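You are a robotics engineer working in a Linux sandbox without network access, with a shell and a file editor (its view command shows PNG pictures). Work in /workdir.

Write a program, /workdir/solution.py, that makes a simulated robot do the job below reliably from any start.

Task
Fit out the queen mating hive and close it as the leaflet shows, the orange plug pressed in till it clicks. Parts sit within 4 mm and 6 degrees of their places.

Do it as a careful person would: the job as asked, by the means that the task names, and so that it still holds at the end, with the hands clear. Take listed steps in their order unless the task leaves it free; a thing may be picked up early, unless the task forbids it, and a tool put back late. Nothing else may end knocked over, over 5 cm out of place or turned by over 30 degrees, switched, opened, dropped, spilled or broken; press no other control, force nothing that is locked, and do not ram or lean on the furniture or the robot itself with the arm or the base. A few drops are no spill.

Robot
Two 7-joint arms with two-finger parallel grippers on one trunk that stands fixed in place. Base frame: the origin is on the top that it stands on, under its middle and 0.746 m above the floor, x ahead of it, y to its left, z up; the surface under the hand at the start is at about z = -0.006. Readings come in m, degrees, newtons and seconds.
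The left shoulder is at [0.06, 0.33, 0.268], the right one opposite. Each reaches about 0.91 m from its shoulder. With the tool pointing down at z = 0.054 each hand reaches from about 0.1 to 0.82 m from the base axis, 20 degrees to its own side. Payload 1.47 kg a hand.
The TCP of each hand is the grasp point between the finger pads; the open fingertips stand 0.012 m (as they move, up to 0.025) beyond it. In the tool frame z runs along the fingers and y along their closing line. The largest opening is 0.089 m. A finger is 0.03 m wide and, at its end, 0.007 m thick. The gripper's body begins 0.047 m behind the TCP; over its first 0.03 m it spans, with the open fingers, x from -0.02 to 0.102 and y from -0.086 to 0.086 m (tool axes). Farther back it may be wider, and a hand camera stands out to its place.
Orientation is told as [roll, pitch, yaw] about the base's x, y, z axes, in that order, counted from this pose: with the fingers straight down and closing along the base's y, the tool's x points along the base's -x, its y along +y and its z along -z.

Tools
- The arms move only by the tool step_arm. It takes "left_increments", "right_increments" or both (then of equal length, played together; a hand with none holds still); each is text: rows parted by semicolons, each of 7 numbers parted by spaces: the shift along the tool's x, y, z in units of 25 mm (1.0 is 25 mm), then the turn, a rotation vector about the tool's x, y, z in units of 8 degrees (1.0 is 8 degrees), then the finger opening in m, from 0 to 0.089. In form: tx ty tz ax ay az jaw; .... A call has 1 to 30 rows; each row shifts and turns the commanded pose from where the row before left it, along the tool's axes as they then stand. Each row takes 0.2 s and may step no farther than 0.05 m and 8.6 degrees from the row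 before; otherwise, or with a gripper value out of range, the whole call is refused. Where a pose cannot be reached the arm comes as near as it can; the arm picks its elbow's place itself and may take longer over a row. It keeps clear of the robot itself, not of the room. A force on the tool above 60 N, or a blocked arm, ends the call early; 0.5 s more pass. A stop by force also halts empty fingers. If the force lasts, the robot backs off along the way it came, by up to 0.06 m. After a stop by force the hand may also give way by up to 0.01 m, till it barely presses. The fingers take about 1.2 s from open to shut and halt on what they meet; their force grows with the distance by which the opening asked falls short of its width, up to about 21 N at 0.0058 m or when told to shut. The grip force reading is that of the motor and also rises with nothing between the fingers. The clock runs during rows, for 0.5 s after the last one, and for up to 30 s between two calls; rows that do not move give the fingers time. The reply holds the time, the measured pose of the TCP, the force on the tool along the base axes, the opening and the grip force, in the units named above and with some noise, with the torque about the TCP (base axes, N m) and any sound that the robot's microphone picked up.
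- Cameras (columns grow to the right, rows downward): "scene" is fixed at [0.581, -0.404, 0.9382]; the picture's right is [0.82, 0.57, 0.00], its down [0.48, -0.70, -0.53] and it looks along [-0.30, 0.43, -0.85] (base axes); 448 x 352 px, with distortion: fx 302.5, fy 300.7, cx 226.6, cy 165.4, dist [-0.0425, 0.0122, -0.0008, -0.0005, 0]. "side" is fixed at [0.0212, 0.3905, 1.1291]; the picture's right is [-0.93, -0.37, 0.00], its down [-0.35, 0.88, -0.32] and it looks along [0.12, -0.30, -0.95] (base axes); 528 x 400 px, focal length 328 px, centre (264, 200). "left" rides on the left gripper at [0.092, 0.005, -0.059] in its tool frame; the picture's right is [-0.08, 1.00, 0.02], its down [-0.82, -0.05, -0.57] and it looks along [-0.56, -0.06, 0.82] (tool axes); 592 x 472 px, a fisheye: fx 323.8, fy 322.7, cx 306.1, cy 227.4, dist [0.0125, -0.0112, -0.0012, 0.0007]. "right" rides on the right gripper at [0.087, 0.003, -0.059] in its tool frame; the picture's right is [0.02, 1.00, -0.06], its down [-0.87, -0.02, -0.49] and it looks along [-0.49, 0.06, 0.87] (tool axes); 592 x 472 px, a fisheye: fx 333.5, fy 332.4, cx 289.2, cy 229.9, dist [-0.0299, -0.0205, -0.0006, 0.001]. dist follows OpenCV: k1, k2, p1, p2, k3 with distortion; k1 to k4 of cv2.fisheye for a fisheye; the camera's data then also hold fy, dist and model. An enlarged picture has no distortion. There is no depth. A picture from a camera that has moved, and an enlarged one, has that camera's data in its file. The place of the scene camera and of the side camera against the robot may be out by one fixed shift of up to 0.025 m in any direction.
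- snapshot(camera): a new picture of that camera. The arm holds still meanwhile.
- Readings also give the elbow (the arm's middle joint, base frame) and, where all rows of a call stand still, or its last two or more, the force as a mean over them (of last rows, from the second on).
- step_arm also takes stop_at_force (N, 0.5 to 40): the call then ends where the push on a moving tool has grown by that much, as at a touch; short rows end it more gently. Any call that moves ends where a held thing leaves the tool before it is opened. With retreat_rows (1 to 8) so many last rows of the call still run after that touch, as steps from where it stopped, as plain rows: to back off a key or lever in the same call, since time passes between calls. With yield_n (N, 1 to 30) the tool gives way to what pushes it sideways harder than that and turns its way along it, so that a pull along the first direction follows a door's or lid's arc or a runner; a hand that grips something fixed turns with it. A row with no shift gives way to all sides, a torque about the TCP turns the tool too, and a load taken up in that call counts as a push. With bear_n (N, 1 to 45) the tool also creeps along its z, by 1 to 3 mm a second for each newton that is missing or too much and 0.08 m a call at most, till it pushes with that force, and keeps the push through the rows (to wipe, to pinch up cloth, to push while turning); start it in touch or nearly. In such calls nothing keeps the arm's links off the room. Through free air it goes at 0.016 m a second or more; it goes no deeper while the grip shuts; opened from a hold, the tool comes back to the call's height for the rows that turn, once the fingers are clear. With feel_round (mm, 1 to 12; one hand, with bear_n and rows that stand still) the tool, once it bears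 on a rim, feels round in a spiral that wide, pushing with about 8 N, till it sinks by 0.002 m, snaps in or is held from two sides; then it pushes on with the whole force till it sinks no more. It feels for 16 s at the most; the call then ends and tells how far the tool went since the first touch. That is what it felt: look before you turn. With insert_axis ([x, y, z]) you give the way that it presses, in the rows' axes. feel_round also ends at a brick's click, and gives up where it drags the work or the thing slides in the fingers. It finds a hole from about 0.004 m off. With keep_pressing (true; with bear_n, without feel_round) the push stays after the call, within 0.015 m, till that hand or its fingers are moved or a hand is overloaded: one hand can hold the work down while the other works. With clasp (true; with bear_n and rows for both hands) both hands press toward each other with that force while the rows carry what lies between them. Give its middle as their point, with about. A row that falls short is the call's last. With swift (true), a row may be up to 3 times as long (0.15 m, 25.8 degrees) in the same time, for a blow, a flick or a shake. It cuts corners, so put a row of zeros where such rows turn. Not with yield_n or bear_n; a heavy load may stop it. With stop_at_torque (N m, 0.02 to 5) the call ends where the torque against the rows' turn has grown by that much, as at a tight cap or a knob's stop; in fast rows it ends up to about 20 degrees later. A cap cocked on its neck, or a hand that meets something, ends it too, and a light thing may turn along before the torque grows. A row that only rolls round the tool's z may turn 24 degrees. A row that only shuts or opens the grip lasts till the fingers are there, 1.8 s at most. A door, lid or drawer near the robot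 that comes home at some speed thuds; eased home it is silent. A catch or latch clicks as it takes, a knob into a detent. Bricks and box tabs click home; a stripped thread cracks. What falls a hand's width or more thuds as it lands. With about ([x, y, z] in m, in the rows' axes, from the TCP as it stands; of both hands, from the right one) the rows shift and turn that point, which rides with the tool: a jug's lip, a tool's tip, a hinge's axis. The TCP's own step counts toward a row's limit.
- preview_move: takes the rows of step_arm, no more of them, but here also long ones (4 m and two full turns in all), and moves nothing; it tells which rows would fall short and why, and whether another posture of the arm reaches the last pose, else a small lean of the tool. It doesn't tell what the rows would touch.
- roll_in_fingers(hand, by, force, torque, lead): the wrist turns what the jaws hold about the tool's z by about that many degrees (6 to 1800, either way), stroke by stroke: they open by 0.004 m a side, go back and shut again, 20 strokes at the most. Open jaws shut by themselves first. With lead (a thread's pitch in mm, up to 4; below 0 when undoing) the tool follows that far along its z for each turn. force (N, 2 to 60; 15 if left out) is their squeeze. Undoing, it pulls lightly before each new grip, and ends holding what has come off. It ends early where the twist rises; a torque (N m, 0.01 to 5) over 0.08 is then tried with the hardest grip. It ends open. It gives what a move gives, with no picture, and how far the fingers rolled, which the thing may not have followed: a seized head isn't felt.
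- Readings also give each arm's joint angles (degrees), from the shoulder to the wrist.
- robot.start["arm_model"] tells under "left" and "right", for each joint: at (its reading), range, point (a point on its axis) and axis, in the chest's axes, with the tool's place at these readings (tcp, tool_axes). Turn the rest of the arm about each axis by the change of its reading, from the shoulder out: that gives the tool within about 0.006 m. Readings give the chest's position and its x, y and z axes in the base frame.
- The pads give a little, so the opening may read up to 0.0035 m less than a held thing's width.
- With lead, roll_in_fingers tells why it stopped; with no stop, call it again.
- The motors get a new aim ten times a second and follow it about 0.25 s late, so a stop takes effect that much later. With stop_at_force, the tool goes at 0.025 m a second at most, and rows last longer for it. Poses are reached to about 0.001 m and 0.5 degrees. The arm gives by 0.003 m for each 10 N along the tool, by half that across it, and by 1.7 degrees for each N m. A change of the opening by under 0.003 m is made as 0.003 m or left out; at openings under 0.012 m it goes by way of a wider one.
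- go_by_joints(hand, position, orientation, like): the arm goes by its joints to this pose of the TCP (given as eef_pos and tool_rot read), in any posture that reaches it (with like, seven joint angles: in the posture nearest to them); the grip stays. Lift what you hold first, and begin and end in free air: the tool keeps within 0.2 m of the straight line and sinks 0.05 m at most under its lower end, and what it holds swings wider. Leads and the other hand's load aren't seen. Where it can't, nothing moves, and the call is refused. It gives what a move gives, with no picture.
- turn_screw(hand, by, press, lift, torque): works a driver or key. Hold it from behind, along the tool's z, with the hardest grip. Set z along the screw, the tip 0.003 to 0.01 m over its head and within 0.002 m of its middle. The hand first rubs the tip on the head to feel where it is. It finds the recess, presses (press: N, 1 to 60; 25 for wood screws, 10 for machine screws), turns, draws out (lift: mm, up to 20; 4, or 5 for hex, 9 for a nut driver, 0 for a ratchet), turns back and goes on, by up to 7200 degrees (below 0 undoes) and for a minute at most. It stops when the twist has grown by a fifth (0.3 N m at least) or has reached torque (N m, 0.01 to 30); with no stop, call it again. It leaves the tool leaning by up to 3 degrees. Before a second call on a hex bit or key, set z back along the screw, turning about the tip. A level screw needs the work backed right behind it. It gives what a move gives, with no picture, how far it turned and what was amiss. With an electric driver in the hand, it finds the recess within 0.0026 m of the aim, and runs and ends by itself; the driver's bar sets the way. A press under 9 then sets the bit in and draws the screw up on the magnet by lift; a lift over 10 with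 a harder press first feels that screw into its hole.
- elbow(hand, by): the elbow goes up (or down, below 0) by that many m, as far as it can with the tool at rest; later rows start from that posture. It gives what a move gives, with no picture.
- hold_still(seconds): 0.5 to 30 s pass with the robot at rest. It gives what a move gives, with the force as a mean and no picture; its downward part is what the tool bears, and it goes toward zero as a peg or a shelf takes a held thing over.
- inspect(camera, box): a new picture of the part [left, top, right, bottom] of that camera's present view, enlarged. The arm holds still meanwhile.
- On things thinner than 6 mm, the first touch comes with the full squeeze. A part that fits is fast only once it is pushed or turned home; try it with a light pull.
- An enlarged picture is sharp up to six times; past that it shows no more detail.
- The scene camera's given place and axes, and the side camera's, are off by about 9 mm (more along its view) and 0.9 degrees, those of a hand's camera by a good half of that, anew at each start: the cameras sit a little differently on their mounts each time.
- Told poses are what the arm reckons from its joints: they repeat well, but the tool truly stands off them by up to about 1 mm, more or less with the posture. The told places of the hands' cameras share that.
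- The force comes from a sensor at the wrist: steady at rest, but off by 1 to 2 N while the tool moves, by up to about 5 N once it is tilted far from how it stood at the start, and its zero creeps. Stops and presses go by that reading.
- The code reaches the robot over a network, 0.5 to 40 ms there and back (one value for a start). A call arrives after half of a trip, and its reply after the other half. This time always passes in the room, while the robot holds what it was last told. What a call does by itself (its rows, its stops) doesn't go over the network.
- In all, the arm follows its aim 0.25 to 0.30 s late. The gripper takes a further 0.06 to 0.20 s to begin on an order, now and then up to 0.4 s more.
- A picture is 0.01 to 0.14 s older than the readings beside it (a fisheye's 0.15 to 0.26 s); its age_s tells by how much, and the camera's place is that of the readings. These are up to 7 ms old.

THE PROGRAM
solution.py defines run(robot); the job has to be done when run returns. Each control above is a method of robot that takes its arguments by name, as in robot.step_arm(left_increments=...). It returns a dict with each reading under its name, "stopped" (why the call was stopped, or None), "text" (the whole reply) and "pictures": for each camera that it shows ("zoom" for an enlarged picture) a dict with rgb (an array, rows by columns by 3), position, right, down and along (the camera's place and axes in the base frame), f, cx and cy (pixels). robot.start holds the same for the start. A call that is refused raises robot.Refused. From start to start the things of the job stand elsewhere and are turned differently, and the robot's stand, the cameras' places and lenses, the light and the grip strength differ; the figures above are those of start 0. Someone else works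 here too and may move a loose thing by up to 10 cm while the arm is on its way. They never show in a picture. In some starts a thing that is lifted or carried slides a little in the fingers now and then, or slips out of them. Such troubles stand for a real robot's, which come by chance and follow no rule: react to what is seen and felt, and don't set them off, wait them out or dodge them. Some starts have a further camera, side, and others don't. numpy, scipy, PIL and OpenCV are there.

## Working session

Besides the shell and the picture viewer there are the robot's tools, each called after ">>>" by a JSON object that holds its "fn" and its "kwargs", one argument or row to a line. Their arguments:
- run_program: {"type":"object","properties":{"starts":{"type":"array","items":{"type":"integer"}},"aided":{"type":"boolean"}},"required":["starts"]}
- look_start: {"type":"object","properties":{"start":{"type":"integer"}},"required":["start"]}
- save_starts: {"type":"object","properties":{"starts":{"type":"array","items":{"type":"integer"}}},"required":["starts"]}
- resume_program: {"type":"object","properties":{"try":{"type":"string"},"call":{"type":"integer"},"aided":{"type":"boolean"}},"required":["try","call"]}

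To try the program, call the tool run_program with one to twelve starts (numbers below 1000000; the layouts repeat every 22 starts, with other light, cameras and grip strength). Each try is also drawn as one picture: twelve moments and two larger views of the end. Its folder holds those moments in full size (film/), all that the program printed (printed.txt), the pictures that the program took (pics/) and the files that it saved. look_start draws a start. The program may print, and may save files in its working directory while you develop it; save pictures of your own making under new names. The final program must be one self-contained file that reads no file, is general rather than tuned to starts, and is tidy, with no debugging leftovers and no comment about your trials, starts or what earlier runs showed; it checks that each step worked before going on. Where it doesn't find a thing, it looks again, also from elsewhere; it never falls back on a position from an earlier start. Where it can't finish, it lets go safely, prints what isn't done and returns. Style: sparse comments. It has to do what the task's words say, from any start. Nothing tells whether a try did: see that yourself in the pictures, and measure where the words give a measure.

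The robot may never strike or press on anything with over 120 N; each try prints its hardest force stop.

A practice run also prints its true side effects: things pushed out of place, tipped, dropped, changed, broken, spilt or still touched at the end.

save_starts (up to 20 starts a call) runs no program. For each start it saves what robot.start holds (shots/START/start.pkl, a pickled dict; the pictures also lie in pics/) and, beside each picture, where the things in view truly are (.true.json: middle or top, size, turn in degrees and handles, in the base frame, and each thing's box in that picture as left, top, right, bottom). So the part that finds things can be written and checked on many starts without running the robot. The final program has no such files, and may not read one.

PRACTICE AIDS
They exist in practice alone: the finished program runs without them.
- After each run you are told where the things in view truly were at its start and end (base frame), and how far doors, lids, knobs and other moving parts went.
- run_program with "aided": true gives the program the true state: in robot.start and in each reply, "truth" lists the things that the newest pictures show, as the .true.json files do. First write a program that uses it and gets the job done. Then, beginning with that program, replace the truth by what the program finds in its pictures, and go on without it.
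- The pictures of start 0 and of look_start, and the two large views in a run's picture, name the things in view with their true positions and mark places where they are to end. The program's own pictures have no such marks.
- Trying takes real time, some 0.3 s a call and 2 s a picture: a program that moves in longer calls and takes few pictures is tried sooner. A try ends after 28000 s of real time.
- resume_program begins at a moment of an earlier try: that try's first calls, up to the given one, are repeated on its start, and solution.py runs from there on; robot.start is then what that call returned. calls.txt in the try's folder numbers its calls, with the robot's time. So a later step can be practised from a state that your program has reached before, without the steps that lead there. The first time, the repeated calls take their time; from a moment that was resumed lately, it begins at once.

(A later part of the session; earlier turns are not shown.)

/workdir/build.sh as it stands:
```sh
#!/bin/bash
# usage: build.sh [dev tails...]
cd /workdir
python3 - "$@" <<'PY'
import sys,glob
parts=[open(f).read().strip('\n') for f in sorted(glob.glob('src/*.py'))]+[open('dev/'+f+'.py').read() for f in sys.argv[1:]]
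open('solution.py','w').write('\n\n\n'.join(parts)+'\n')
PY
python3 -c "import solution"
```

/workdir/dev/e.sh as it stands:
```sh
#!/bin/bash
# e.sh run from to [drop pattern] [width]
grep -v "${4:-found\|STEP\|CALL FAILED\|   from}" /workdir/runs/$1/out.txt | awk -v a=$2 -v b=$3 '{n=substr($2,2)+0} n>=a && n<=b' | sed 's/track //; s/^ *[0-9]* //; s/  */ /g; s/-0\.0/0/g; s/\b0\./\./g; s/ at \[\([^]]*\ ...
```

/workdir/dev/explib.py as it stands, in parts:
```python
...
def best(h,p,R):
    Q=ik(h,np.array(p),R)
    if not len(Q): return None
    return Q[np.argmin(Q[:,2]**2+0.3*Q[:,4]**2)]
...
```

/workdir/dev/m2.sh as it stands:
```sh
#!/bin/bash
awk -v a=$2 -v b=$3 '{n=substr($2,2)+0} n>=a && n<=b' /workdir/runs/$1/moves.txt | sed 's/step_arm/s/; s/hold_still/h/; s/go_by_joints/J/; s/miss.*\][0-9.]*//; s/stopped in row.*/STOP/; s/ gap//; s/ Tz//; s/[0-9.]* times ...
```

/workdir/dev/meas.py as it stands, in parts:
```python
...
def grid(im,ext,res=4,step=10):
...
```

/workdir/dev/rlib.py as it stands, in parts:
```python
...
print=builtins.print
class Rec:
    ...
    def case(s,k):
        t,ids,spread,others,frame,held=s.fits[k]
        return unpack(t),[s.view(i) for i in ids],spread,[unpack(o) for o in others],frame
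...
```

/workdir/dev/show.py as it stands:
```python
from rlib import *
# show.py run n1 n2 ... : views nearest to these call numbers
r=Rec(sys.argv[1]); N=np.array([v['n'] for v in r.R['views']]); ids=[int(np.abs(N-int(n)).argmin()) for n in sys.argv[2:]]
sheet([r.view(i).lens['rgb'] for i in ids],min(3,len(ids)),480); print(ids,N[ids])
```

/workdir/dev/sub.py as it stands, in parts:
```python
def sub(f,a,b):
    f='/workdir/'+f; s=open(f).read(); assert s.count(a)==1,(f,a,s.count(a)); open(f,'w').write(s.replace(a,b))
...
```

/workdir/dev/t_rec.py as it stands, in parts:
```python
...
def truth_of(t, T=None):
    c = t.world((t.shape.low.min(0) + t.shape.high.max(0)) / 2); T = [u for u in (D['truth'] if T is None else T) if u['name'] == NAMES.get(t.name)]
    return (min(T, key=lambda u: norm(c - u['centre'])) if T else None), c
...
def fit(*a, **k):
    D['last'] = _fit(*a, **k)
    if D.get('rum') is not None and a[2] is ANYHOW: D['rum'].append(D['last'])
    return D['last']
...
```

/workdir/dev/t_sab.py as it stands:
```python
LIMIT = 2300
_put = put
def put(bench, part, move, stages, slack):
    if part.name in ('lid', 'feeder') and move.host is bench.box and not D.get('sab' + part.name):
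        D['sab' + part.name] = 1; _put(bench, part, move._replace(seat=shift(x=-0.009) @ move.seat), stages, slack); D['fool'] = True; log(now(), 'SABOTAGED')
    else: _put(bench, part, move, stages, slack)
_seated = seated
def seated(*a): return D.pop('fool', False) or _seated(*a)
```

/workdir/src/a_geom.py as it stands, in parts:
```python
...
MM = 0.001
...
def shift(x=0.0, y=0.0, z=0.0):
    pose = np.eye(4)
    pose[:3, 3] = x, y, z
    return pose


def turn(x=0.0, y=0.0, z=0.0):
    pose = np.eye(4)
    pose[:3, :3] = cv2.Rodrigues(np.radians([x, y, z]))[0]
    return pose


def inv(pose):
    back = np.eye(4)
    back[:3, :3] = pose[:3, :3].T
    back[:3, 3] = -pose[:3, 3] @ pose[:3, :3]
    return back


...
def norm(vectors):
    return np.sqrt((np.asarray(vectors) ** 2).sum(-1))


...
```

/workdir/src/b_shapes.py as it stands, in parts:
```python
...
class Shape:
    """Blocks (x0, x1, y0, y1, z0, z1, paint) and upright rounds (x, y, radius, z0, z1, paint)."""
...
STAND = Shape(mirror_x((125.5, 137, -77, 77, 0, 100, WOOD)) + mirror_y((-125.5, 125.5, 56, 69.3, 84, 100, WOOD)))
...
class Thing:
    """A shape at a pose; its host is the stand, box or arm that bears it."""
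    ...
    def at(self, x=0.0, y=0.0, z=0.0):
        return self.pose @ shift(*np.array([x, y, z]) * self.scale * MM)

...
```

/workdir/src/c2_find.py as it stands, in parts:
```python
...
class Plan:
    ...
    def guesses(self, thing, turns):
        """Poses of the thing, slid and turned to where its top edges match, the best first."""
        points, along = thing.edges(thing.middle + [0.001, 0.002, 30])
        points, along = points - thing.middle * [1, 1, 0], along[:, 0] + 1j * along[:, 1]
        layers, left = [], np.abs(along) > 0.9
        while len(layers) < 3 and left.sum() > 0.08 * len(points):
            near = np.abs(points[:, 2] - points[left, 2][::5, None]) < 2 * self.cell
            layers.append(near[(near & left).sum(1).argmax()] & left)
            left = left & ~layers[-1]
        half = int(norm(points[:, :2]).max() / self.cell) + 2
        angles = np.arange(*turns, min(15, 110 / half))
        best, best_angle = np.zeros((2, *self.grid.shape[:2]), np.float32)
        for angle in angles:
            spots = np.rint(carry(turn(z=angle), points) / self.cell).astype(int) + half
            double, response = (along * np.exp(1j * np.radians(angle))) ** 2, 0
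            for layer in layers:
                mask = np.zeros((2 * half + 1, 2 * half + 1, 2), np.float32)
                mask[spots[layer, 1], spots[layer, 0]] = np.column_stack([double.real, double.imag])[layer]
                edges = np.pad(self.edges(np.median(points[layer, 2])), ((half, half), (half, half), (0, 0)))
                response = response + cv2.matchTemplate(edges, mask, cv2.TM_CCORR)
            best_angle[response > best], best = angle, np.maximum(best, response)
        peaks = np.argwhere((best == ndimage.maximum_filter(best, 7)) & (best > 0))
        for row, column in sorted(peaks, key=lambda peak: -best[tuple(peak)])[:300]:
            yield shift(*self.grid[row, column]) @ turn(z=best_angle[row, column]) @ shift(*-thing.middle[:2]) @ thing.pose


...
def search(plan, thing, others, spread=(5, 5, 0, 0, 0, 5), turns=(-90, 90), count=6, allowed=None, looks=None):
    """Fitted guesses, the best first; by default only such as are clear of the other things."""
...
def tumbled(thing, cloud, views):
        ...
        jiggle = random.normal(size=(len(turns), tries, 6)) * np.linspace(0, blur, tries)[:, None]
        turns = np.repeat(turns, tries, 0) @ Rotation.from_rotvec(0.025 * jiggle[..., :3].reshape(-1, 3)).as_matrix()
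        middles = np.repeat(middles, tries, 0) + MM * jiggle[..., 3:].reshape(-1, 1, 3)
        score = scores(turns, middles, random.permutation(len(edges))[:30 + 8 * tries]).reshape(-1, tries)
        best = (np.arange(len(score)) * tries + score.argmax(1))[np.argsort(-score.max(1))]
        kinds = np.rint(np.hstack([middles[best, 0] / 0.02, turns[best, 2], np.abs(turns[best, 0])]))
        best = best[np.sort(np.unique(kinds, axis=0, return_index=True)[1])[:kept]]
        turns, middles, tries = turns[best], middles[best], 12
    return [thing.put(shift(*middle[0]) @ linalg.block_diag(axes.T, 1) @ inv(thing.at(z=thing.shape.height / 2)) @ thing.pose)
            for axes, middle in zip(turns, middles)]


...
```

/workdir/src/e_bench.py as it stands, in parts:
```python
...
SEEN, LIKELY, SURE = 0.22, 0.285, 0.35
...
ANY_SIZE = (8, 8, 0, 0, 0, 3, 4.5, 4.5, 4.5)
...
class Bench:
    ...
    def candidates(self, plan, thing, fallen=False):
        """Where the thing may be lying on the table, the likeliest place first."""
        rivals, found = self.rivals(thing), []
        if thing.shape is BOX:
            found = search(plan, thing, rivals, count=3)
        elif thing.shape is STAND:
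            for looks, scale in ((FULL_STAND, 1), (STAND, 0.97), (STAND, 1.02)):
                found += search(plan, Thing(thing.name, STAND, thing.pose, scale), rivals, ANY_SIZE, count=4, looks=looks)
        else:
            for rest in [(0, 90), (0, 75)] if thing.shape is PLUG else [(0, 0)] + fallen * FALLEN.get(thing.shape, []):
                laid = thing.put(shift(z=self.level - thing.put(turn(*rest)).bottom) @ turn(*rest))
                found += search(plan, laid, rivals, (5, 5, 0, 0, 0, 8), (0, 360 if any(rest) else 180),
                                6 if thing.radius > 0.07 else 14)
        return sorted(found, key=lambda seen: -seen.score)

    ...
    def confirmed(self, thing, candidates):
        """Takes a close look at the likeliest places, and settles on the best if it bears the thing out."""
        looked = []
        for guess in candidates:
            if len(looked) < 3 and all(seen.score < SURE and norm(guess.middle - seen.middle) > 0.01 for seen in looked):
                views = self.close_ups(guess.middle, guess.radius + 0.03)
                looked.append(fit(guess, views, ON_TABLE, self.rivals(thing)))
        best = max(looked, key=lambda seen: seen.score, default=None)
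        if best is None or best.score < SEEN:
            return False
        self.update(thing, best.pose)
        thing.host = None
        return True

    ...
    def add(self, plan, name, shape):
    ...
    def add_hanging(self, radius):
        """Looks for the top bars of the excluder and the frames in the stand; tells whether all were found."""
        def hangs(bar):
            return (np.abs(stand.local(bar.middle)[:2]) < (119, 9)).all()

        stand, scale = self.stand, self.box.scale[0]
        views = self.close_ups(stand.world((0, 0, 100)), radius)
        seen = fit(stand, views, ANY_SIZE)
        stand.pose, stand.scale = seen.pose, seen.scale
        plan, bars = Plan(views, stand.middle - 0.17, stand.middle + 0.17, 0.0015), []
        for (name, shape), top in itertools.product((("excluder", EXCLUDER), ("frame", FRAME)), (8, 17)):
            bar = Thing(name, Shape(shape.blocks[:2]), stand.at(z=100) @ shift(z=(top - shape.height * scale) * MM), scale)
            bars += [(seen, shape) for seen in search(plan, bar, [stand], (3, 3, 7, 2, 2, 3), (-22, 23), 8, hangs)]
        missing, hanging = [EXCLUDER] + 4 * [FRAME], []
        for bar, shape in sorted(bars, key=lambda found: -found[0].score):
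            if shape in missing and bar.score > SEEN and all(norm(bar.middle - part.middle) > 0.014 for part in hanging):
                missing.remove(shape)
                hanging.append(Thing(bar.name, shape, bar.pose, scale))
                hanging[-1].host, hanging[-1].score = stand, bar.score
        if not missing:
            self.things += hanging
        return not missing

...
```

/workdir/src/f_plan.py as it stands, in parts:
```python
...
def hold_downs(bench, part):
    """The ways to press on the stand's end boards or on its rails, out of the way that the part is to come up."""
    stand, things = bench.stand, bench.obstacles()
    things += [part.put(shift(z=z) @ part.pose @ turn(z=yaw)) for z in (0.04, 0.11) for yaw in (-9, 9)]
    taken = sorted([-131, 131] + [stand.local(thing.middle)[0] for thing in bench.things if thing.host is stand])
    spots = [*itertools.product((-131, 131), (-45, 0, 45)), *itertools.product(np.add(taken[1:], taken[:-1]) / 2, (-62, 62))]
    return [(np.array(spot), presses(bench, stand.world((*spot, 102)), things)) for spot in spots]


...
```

```bash
cd /workdir && dev/e.sh 032_start200 935 1020 | cut -c1-100; dev/m2.sh 032_start200 985 999; dev/e.sh 032_start202 363 402 | cut -c1-100; grep found runs/032_start200/out.txt | cut -c1-70
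```

```text
#939 SAY crown board: the crown board does not go in
#952 125 box .58 d [1.1 -.8 0] [0 .0 .0] err [-.8 -.3 -.6] y0.1 t0/0 
#952 126 feeder .00 d [.8 -.1 .0] [0 0 -.2] err [-4.2 7.4 -.2] y0.9 t1/0 NOT SEEN
#952 127 float .00 d [.0 .0 .0] [.0 .0 .0] err [-3.7 8.9 -3.5] y1.5 t2/0 NOT SEEN
#952 128 float .00 d [.0 .0 .0] [.0 .0 .0] err [-3.5 9.8 -.9] y2.4 t4/0 NOT SEEN
#952 129 excluder .00 d [-5.8 .6 .5] [.0 .0 -.1] err [.3 -6.7 .6] y0.1 t0/0 NOT SEEN
#952 130 frame .38 d [0 -.7 .6] [.1 .6 0] err [-.4 .4 -.5] y0.3 t0/0 
#952 131 frame .41 d [.9 .0 .2] [.2 -1.2 .0] err [-.6 -.9 -.7] y0.6 t1/0 
#952 132 frame .44 d [.3 -.4 .2] [.3 -.7 0] err [-1.0 -1.1 -.4] y0.5 t1/0 
#952 133 frame .42 d [.0 .5 -.5] [-.2 .1 -.1] err [-.9 .1 -.8] y0.2 t0/0 
#952 134 lid .50 d [1.1 .4 .6] [.4 -.2 -.4] err [.5 -.3 -.3] y0 t0/0 
#952 PLAN 14 lid right to box slant 0/0 drop 0 cost .0 
#955 135 lid .46 d [-.8 .3 -.4] [.2 .1 0] err [-.3 0 -.8] y0 t0/0 
#958 136 lid .46 d [.4 0 .3] [.1 .0 .0] err [.1 -.1 -.5] y0 t0/0 
#968 137 box .42 d [-.8 1.7 0] [0 0 -.1] err [-1.6 1.5 -.6] y0.0 t0/0 
#968 138 lid held .42 d [-.4 -.1 -.2] [-.1 -.1 0] err [-.6 -.2 .0] y-.1 t1/1 
#972 139 box .44 d [.5 -.4 0] [0 .0 -.1] err [-1.2 1.2 -.6] y-.1 t0/0 
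#972 140 lid held .46 d [.0 .1 .3] [.2 .1 .2] err [0 .2 -.3] y0.1 t0/0 
#980 141 box .50 d [-.2 -.6 .0] [.0 .0 .1] err [-1.4 .5 -.6] y0.1 t0/0 
#980 142 lid .47 d [.1 .9 -.4] [-.1 .1 .0] err [-.8 .4 -.6] y0.1 t0/0 
#980 PLAN 15 crown board left to box slant 0/15 drop 0 cost .2 
#986 143 box .48 d [-.1 .3 0] [0 0 .1] err [-1.5 .8 -.6] y0.1 t0/0 
#986 144 crown board held .41 d [-.9 .3 1.1] [-.7 -.2 -.7] err [-1.2 .4 -.1] y0.5 t1/1 
#990 145 box .44 d [.2 -.3 0] [0 0 .0] err [-1.3 .5 -.6] y0.2 t0/0 
#990 146 crown board held .42 d [0 .3 -.2] [-.1 -.2 -.2] err [-.4 1.0 -.3] y0.7 t0/0 
#999 147 box .62 d [.1 .2 .0] [0 0 -.1] err [-1.2 .7 -.6] y0.0 t0/0 
#999 148 crown board .33 d [-2.2 -.7 4.0] [-3.2 -.3 .2] err [-2.5 1.1 -.2] y0.2 t3/3 NOT SEEN
#999 SAY crown board: the crown board is not where it was
#1018 149 box .50 d [-1.1 -.1 0] [.0 .0 .0] err [-2.4 .6 -.6] y0.0 t0/0 
#1018 150 feeder .00 d [.0 .0 .0] [.0 .0 .0] err [-5.7 9.0 -.2] y1.0 t1/0 NOT SEEN
#1018 151 float .00 d [.0 .0 .0] [.0 .0 .0] err [-5.3 9.7 -3.5] y1.4 t2/0 NOT SEEN
#1018 152 float .00 d [.0 .0 .0] [.0 .0 .0] err [-5.1 10.7 -.9] y2.4 t4/0 NOT SEEN
#1018 153 frame .00 d [-.1 .0 .0] [.0 .0 -.1] err [-2.1 1.2 -.5] y0.2 t0/0 NOT SEEN
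#1018 154 frame .62 d [-.5 .3 .0] [0 .0 -.3] err [-2.6 .2 -.7] y0.3 t1/0 
#1018 155 frame .00 d [-.2 .0 .0] [0 0 0] err [-2.8 -.3 -.4] y0.4 t1/0 NOT SEEN
#1018 156 frame .41 d [-.6 .0 .0] [0 0 0] err [-3.1 .9 -.8] y0.1 t0/0 
#1018 157 excluder .00 d [.0 .0 .0] [.0 .0 .0] err [-.4 -.1 .1] y0.1 t0/0 NOT SEEN
#1018 RUMMAGE crown board True views 171-175 top .32 [-1.9 0 -.5] y0.1 t2/3 at [355 59 129] 30s
1572 #985 l h [356 101 228.9] [0.3 0.9 0.9] 18.8 -0.06 
1572 #986 l snapshot [356 101 228.9] [0.3 0.9 0.9] 18.8 0.00 taken
1574 #987 l s [355 101 187.7] [0.0 0.8 0.7] 18.8 -0.04 
1576 #988 l s [357 100 162.3] [0.5 1.3 1.0] 18.8 -0.07 
1577 #989 l h [357 100 162.4] [0.7 1.5 1.0] 18.8 -0.07 
1577 #990 l snapshot [357 100 162.4] [0.7 1.5 1.0] 18.8 0.00 taken
1578 #991 l s [356 100 163.0] [0.5 1.1 0.8] 18.8 -0.06 
1578 #992 l s [357 100 163.0] [0.5 1.1 0.8] 18.8 -0.06 
1579 #993 l s [356 100 163.0] [0.5 1.3 0.8] 18.8 -0.06 
1581 #994 l s [356 99 151.6] [0.3 1.8 2.4] 18.8 -0.06 STOP
1583 #995 l s [356 99 151.6] [0.3 1.3 1.4] 22.4 -0.06 
1585 #996 l s [356 101 186.5] [0.5 1.4 1.4] 22.4 -0.06 
1586 #997 l s [351 102 225.6] [0.4 1.3 1.1] 60.4 -0.06 
1587 #998 l h [351 102 225.7] [0.5 1.6 1.2] 60.4 -0.08 
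1587 #999 l inspect [351 102 225.7] [0.5 1.6 1.2] 60.4 0.00 
#363 SAY excluder: the excluder does not go in
#378 47 box .66 d [.1 .8 0] [.0 .0 .1] err [-.2 1.1 -.5] y-.2 t0/0 
#378 48 feeder .73 d [6.2 1.8 -.2] [-.4 .0 .1] err [-.6 -.3 -.2] y0.0 t1/0 
#378 49 float .46 d [5.9 2.2 -.3] [.6 .3 1.7] err [-.4 1.0 -.9] y1.8 t1/0 
#378 50 float .42 d [6.3 2.4 .1] [.5 -.5 .8] err [.2 .9 -1.0] y0.7 t0/0 
#378 PLAN 4 excluder right to box slant 0/2 drop 5 cost 1.4 
#384 51 box .62 d [.1 -1.2 0] [0 .0 .0] err [-.1 -.1 -.5] y-.2 t0/0 
#384 52 excluder held .54 d [.1 0 0] [0 0 .1] err [-.9 .2 -.4] y-.3 t0/0 
#388 53 box .64 d [-.3 .1 0] [0 .0 0] err [-.4 0 -.5] y-.2 t0/0 
#388 54 excluder held .57 d [.0 -.2 0] [-.1 0 .1] err [-.9 -.6 -1.3] y-.2 t0/1 
#395 55 box .62 d [.0 .5 0] [0 .0 0] err [-.4 .4 -.5] y-.3 t0/0 
#395 56 excluder held .64 d [0 .1 0] [-.1 0 -.1] err [-.9 .1 -.7] y-.3 t0/0 
#402 57 box .64 d [.2 -.4 0] [0 0 0] err [-.1 0 -.5] y-.3 t0/0 
#402 58 excluder .79 d [-.3 .5 1.0] [-.2 -.7 .2] err [-.6 -.5 -.1] y-.1 t1/0 
#402 PLAN 5 frame right to box slant 15/15 drop 8 cost 1.3 
 270 #152 CALL FAILED go_by_joints was refused: it found no way there;
 274 #156 CALL FAILED go_by_joints was refused: it found no way there;
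 277 #160 CALL FAILED go_by_joints was refused: it found no way there;
 282 #165 CALL FAILED go_by_joints was refused: it found no way there;
   found box 0.00 [-0.4 0.4 -0.6] y0.4 t0/0
   found roof 0.44 [0.4 1.2 -0.5] y0.0 t0/0
   found stand 0.31 [-2.3 -2.4 0.5] y0.4 t0/0
   found crown board 0.26 [-3.9 -0.7 -0.2] y0.4 t0/0
   found lid 0.35 [-3.9 -0.9 -0.2] y0.5 t0/0
   found feeder 0.41 [-1.1 0.4 -0.6] y0.4 t0/0
   found float 0.33 [-0.9 0.3 0.1] y1.6 t0/0
   found float 0.29 [-2.2 0.4 0.1] y-1.2 t0/0
   found plug 0.24 [-1.9 2.6 -0.1] y-33.8 t75/75
   found plug block 0.31 [-2.9 -0.7 -1.4] y0.0 t0/90
   found frame 0.58 [-1.2 -1.8 -2.6] y0.1 t0/0
   found frame 0.57 [-2.1 -2.2 -0.5] y0.4 t0/0
   found frame 0.56 [-0.9 -1.3 -3.8] y0.5 t0/0
   found frame 0.55 [-2.4 -2.4 -1.9] y0.4 t1/0
   found excluder 0.46 [-1.6 -1.7 -0.8] y-0.1 t0/0
```

```bash
cd /workdir && dev/e.sh 032_start200 1129 1215 "NOT SEEN\|found" | cut -c1-100; python3 dev/show.py 032_start200 999 1018
```

```text
#1129 168 stand .62 d [-.5 .4 .0] [0 .0 .1] err [-2.5 -2.5 .5] y0.4 t0/0 
#1129 RUMMAGE crown board False views 204-208 top .15 [381.1 388.6 -118.6] y2.0 t1/3 at [738 448 11]
#1129 PLAN 16 crown board right to box slant 2/0 drop 0 cost .0 
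#1134 169 crown board .49 d [.6 -.1 -.2] [-1.2 -.9 -.2] err [-1.3 -.2 -.8] y-.2 t3/3 
#1137 170 crown board .51 d [.1 .5 0] [-.1 -.2 .2] err [-1.2 .3 -.8] y0 t3/3 
#1149 171 box .50 d [1.1 -.6 0] [0 0 .0] err [-1.1 .1 -.6] y0.1 t0/0 
#1149 172 crown board held .40 d [.4 -.1 .1] [.1 .3 .1] err [-.8 .5 -.4] y0.1 t0/0 
#1153 173 box .42 d [-.2 -.4 .0] [0 0 0] err [-1.3 -.4 -.6] y0.1 t0/0 
#1153 174 crown board held .44 d [-.3 -.1 .1] [.0 0 0] err [-1.4 .3 .2] y0.6 t0/0 
#1164 175 box .77 d [.2 .2 0] [0 0 0] err [-1.2 -.1 -.6] y0.0 t0/0 
#1164 176 crown board .54 d [-.2 -1.1 1.2] [-.3 .5 0] err [-1.5 -1.1 1.0] y0.0 t1/0 
#1164 STEP 10 plug
#1164 PLAN 17 plug right to crown board slant 45/30 drop 5 cost 2.0 
#1167 177 plug .59 d [2.4 -3.2 .0] [0 .0 1.8] err [.5 -.5 -.1] y-32.0 t75/75 
#1170 178 plug .64 d [-.6 .7 .0] [0 .0 .2] err [-.1 .1 -.1] y-31.8 t75/75 
#1180 179 box .54 d [-.5 1.1 0] [0 .0 -.2] err [-1.7 1.0 -.6] y-.1 t0/0 
#1180 180 crown board .36 d [.9 .9 0] [.0 .0 .0] err [-1.1 .9 1.0] y-.1 t1/0 
#1180 181 plug held .71 d [.3 -.1 .3] [.0 .2 0] err [-.8 .8 .1] y-9.1 t0/0 
#1184 182 box .36 d [-.3 .7 0] [0 0 .3] err [-2.0 1.6 -.6] y0.2 t0/0 
#1184 183 crown board .33 d [3.8 3.4 .0] [.0 0 -.3] err [2.2 4.9 1.0] y0 t1/0 
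#1184 184 plug held .67 d [.3 .1 1.1] [0 -.1 .0] err [-1.0 2.0 .2] y-9.1 t1/0 
#1191 186 crown board .29 d [-1.8 -.3 0] [.0 .0 -.1] err [-.6 2.6 1.0] y-.2 t1/0 
#1191 187 plug .86 d [-2.0 -2.0 .5] [1.1 -.3 0] err [-.9 1.9 .4] y-10.0 t1/0 
#1210 STEP 11 roof
#1210 PLAN 18 roof right to box slant 15/15 drop 0 cost .3 
#1215 188 roof .67 d [-.2 -1.7 0] [0 0 .0] err [.2 -.4 -.5] y0.0 t0/0 
[170, 175] [ 999 1018]
```

View /workdir/view/a.jpg

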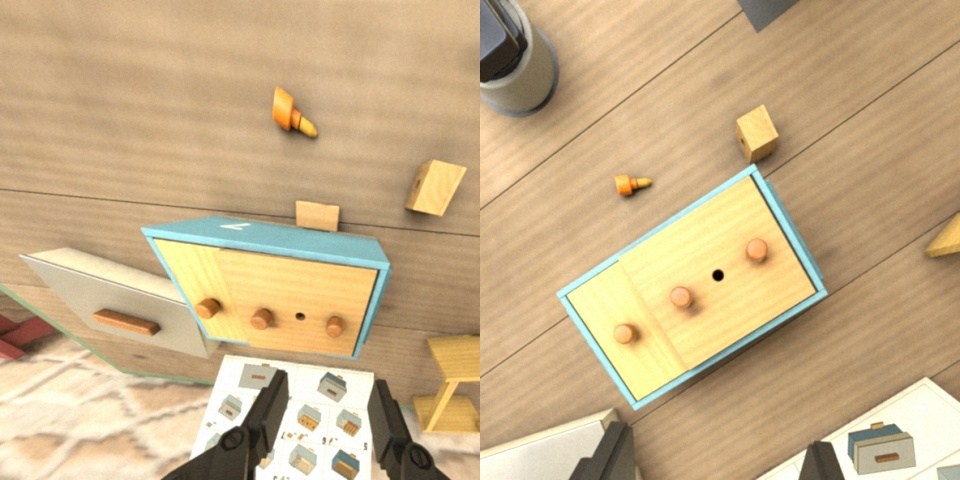

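```bash
cd /workdir/dev && cat rlib.py | head -40; cat > r44.py <<'EOF'
from rlib import *
E={}
for f in sorted(glob.glob('/workdir/runs/03[12]_*/out.txt')):
    r=Rec(f.split('/')[-2])
    for k,F in enumerate(r.R['fits']):
        if F[0][0] in('crown board','feeder') and tuple(F[2])==(5,5,0,0,0,2):
            part,views,_,others,_=r.case(k)
            for sp in (5,2.5):
                t=fit(part,views,(sp,sp,0,0,0,sp*.4),others); u,c=truth_of(t,views[0].truth)
                if u: E.setdefault((part.name,sp),[]).append((norm((c-u['centre'])[:2])/MM,t.score))
for k,v in E.items():
    v=np.array(v); print(k,len(v),np.percentile(v[:,0],[50,90,97,100]),np.percentile(v[:,1],[0,5,50]))
EOF
timeout 300 python3 r44.py; cd ..; ./build.sh; awk 'length>120{print FILENAME": "FNR": "length}' src/*.py
```

```text
from vlib import *
import solution,glob,builtins
print=builtins.print
class Rec:
    def __init__(s,name):
        s.path=glob.glob(f'/workdir/runs/{name}')[0]; R=pickle.load(open(s.path+'/rec.pkl','rb')); s.R=R; s.fits=R['fits']; s.cache={}
        s.B=restore(Fake(dict(R['views'][0]['rd'])),R['state'])
    def view(s,i):
        if i not in s.cache:
            if len(s.cache)>25: s.cache.clear()
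            d=s.R['views'][i]; s.B.arms[0].readings.update(d['rd']); a=s.B.arms[d['side']=='right']
            v=View(a.camera,dict(d['lens'],rgb=cv2.imdecode(d['png'],1)),np.vstack([b for a in s.B.arms for b in a.balls(a.joints,a.gap)])); v.truth=d['truth']; v.tool=a.pose; v.id=i; s.cache[i]=v
        return s.cache[i]
    def case(s,k):
        t,ids,spread,others,frame,held=s.fits[k]
        return unpack(t),[s.view(i) for i in ids],spread,[unpack(o) for o in others],frame
def sheet(ims,cols,size,f='a.jpg'):
    ims=[cv2.resize(im,(size,size*im.shape[0]//im.shape[1]),interpolation=cv2.INTER_AREA) for im in ims]; h=max(i.shape[0] for i in ims)
    ims=[np.pad(i,((0,h-i.shape[0]),(0,0),(0,0))) for i in ims]; ims+=[0*ims[0]]*(-len(ims)%cols)
    cv2.imwrite('/workdir/view/'+f,np.vstack([np.hstack(ims[i:i+cols]) for i in range(0,len(ims),cols)])[...,::-1])
def surveys(pat='*'):
    for f in sorted(glob.glob(f'/workdir/runs/{pat}/state0.pkl')):
        try: r=Rec(f.split('/')[-2])
        except Exception: continue
        r.S=pickle.load(open(f,'rb')); r.name=f.split('/')[-2]; r.ids=[i for i,d in enumerate(r.R['views']) if d['n']<=r.S['n']]
        T={}
        for i in r.ids:
            for u in r.R['views'][i]['truth']: T[(u['name'],*np.round(u['centre'],2))]=u
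        r.T=list(T.values()); r.things=[unpack(p) for p in r.S['things']]
        yield r
('feeder', 5) 92 [0.83 1.63 1.88 2.56] [0.36 0.39 0.61]
('feeder', 2.5) 92 [0.81 1.49 1.82 2.56] [0.32 0.39 0.61]
('crown board', 5) 36 [1.04 1.84 2.7  5.43] [0.24 0.29 0.41]
('crown board', 2.5) 36 [1.07 2.08 4.03 4.49] [0.15 0.24 0.41]
src/c2_find.py: 145: 123
src/c2_find.py: 199: 126
src/e_bench.py: 121: 122
src/e_bench.py: 136: 121
src/e_bench.py: 234: 123
src/e_bench.py: 238: 121
src/f_plan.py: 131: 125
```

```bash
cd /workdir/dev && cat > /tmp/ed.py <<'EOF'
from sub import *
sub('src/c2_find.py','''        for row, column in sorted(peaks, key=lambda peak: -best[tuple(peak)])[:300]:
            yield shift(*self.grid[row, column]) @ turn(z=best_angle[row, column]) @ shift(*-thing.middle[:2]) @ thing.pose
''','''        centred = shift(*-thing.middle[:2]) @ thing.pose
        for row, column in sorted(peaks, key=lambda peak: -best[tuple(peak)])[:300]:
            yield shift(*self.grid[row, column]) @ turn(z=best_angle[row, column]) @ centred
''')
sub('src/c2_find.py','''    return [thing.put(shift(*middle[0]) @ linalg.block_diag(axes.T, 1) @ inv(thing.at(z=thing.shape.height / 2)) @ thing.pose)
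            for axes, middle in zip(turns, middles)]''','''    foot = inv(thing.at(z=thing.shape.height / 2)) @ thing.pose
    return [thing.put(shift(*middle[0]) @ linalg.block_diag(axes.T, 1) @ foot) for axes, middle in zip(turns, middles)]''')
sub('src/e_bench.py','''                found += search(plan, Thing(thing.name, STAND, thing.pose, scale), rivals, ANY_SIZE, count=4, looks=looks)
''','''                sized = Thing(thing.name, STAND, thing.pose, scale)
                found += search(plan, sized, rivals, ANY_SIZE, count=4, looks=looks)
''')
sub('src/e_bench.py','''            if len(looked) < 3 and all(seen.score < SURE and norm(guess.middle - seen.middle) > 0.01 for seen in looked):
''','''            worth_it = all(seen.score < SURE and norm(guess.middle - seen.middle) > 0.01 for seen in looked)
            if worth_it and len(looked) < 3:
''')
sub('src/e_bench.py','''            bar = Thing(name, Shape(shape.blocks[:2]), stand.at(z=100) @ shift(z=(top - shape.height * scale) * MM), scale)
''','''            pose = stand.at(z=100) @ shift(z=(top - shape.height * scale) * MM)
            bar = Thing(name, Shape(shape.blocks[:2]), pose, scale)
''')
sub('src/e_bench.py','''            if shape in missing and bar.score > SEEN and all(norm(bar.middle - part.middle) > 0.014 for part in hanging):
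''','''            apart = all(norm(bar.middle - part.middle) > 0.014 for part in hanging)
            if apart and shape in missing and bar.score > SEEN:
''')
sub('src/f_plan.py','''    spots = [*itertools.product((-131, 131), (-45, 0, 45)), *itertools.product(np.add(taken[1:], taken[:-1]) / 2, (-62, 62))]
''','''    gaps = np.add(taken[1:], taken[:-1]) / 2
    spots = [*itertools.product((-131, 131), (-45, 0, 45)), *itertools.product(gaps, (-62, 62))]
''')
EOF
PYTHONPATH=. python3 /tmp/ed.py; cd ..; ./build.sh t_common t_rec; awk 'length>120{print FILENAME": "FNR": "length}' src/*.py
```

```text
(no output)
```

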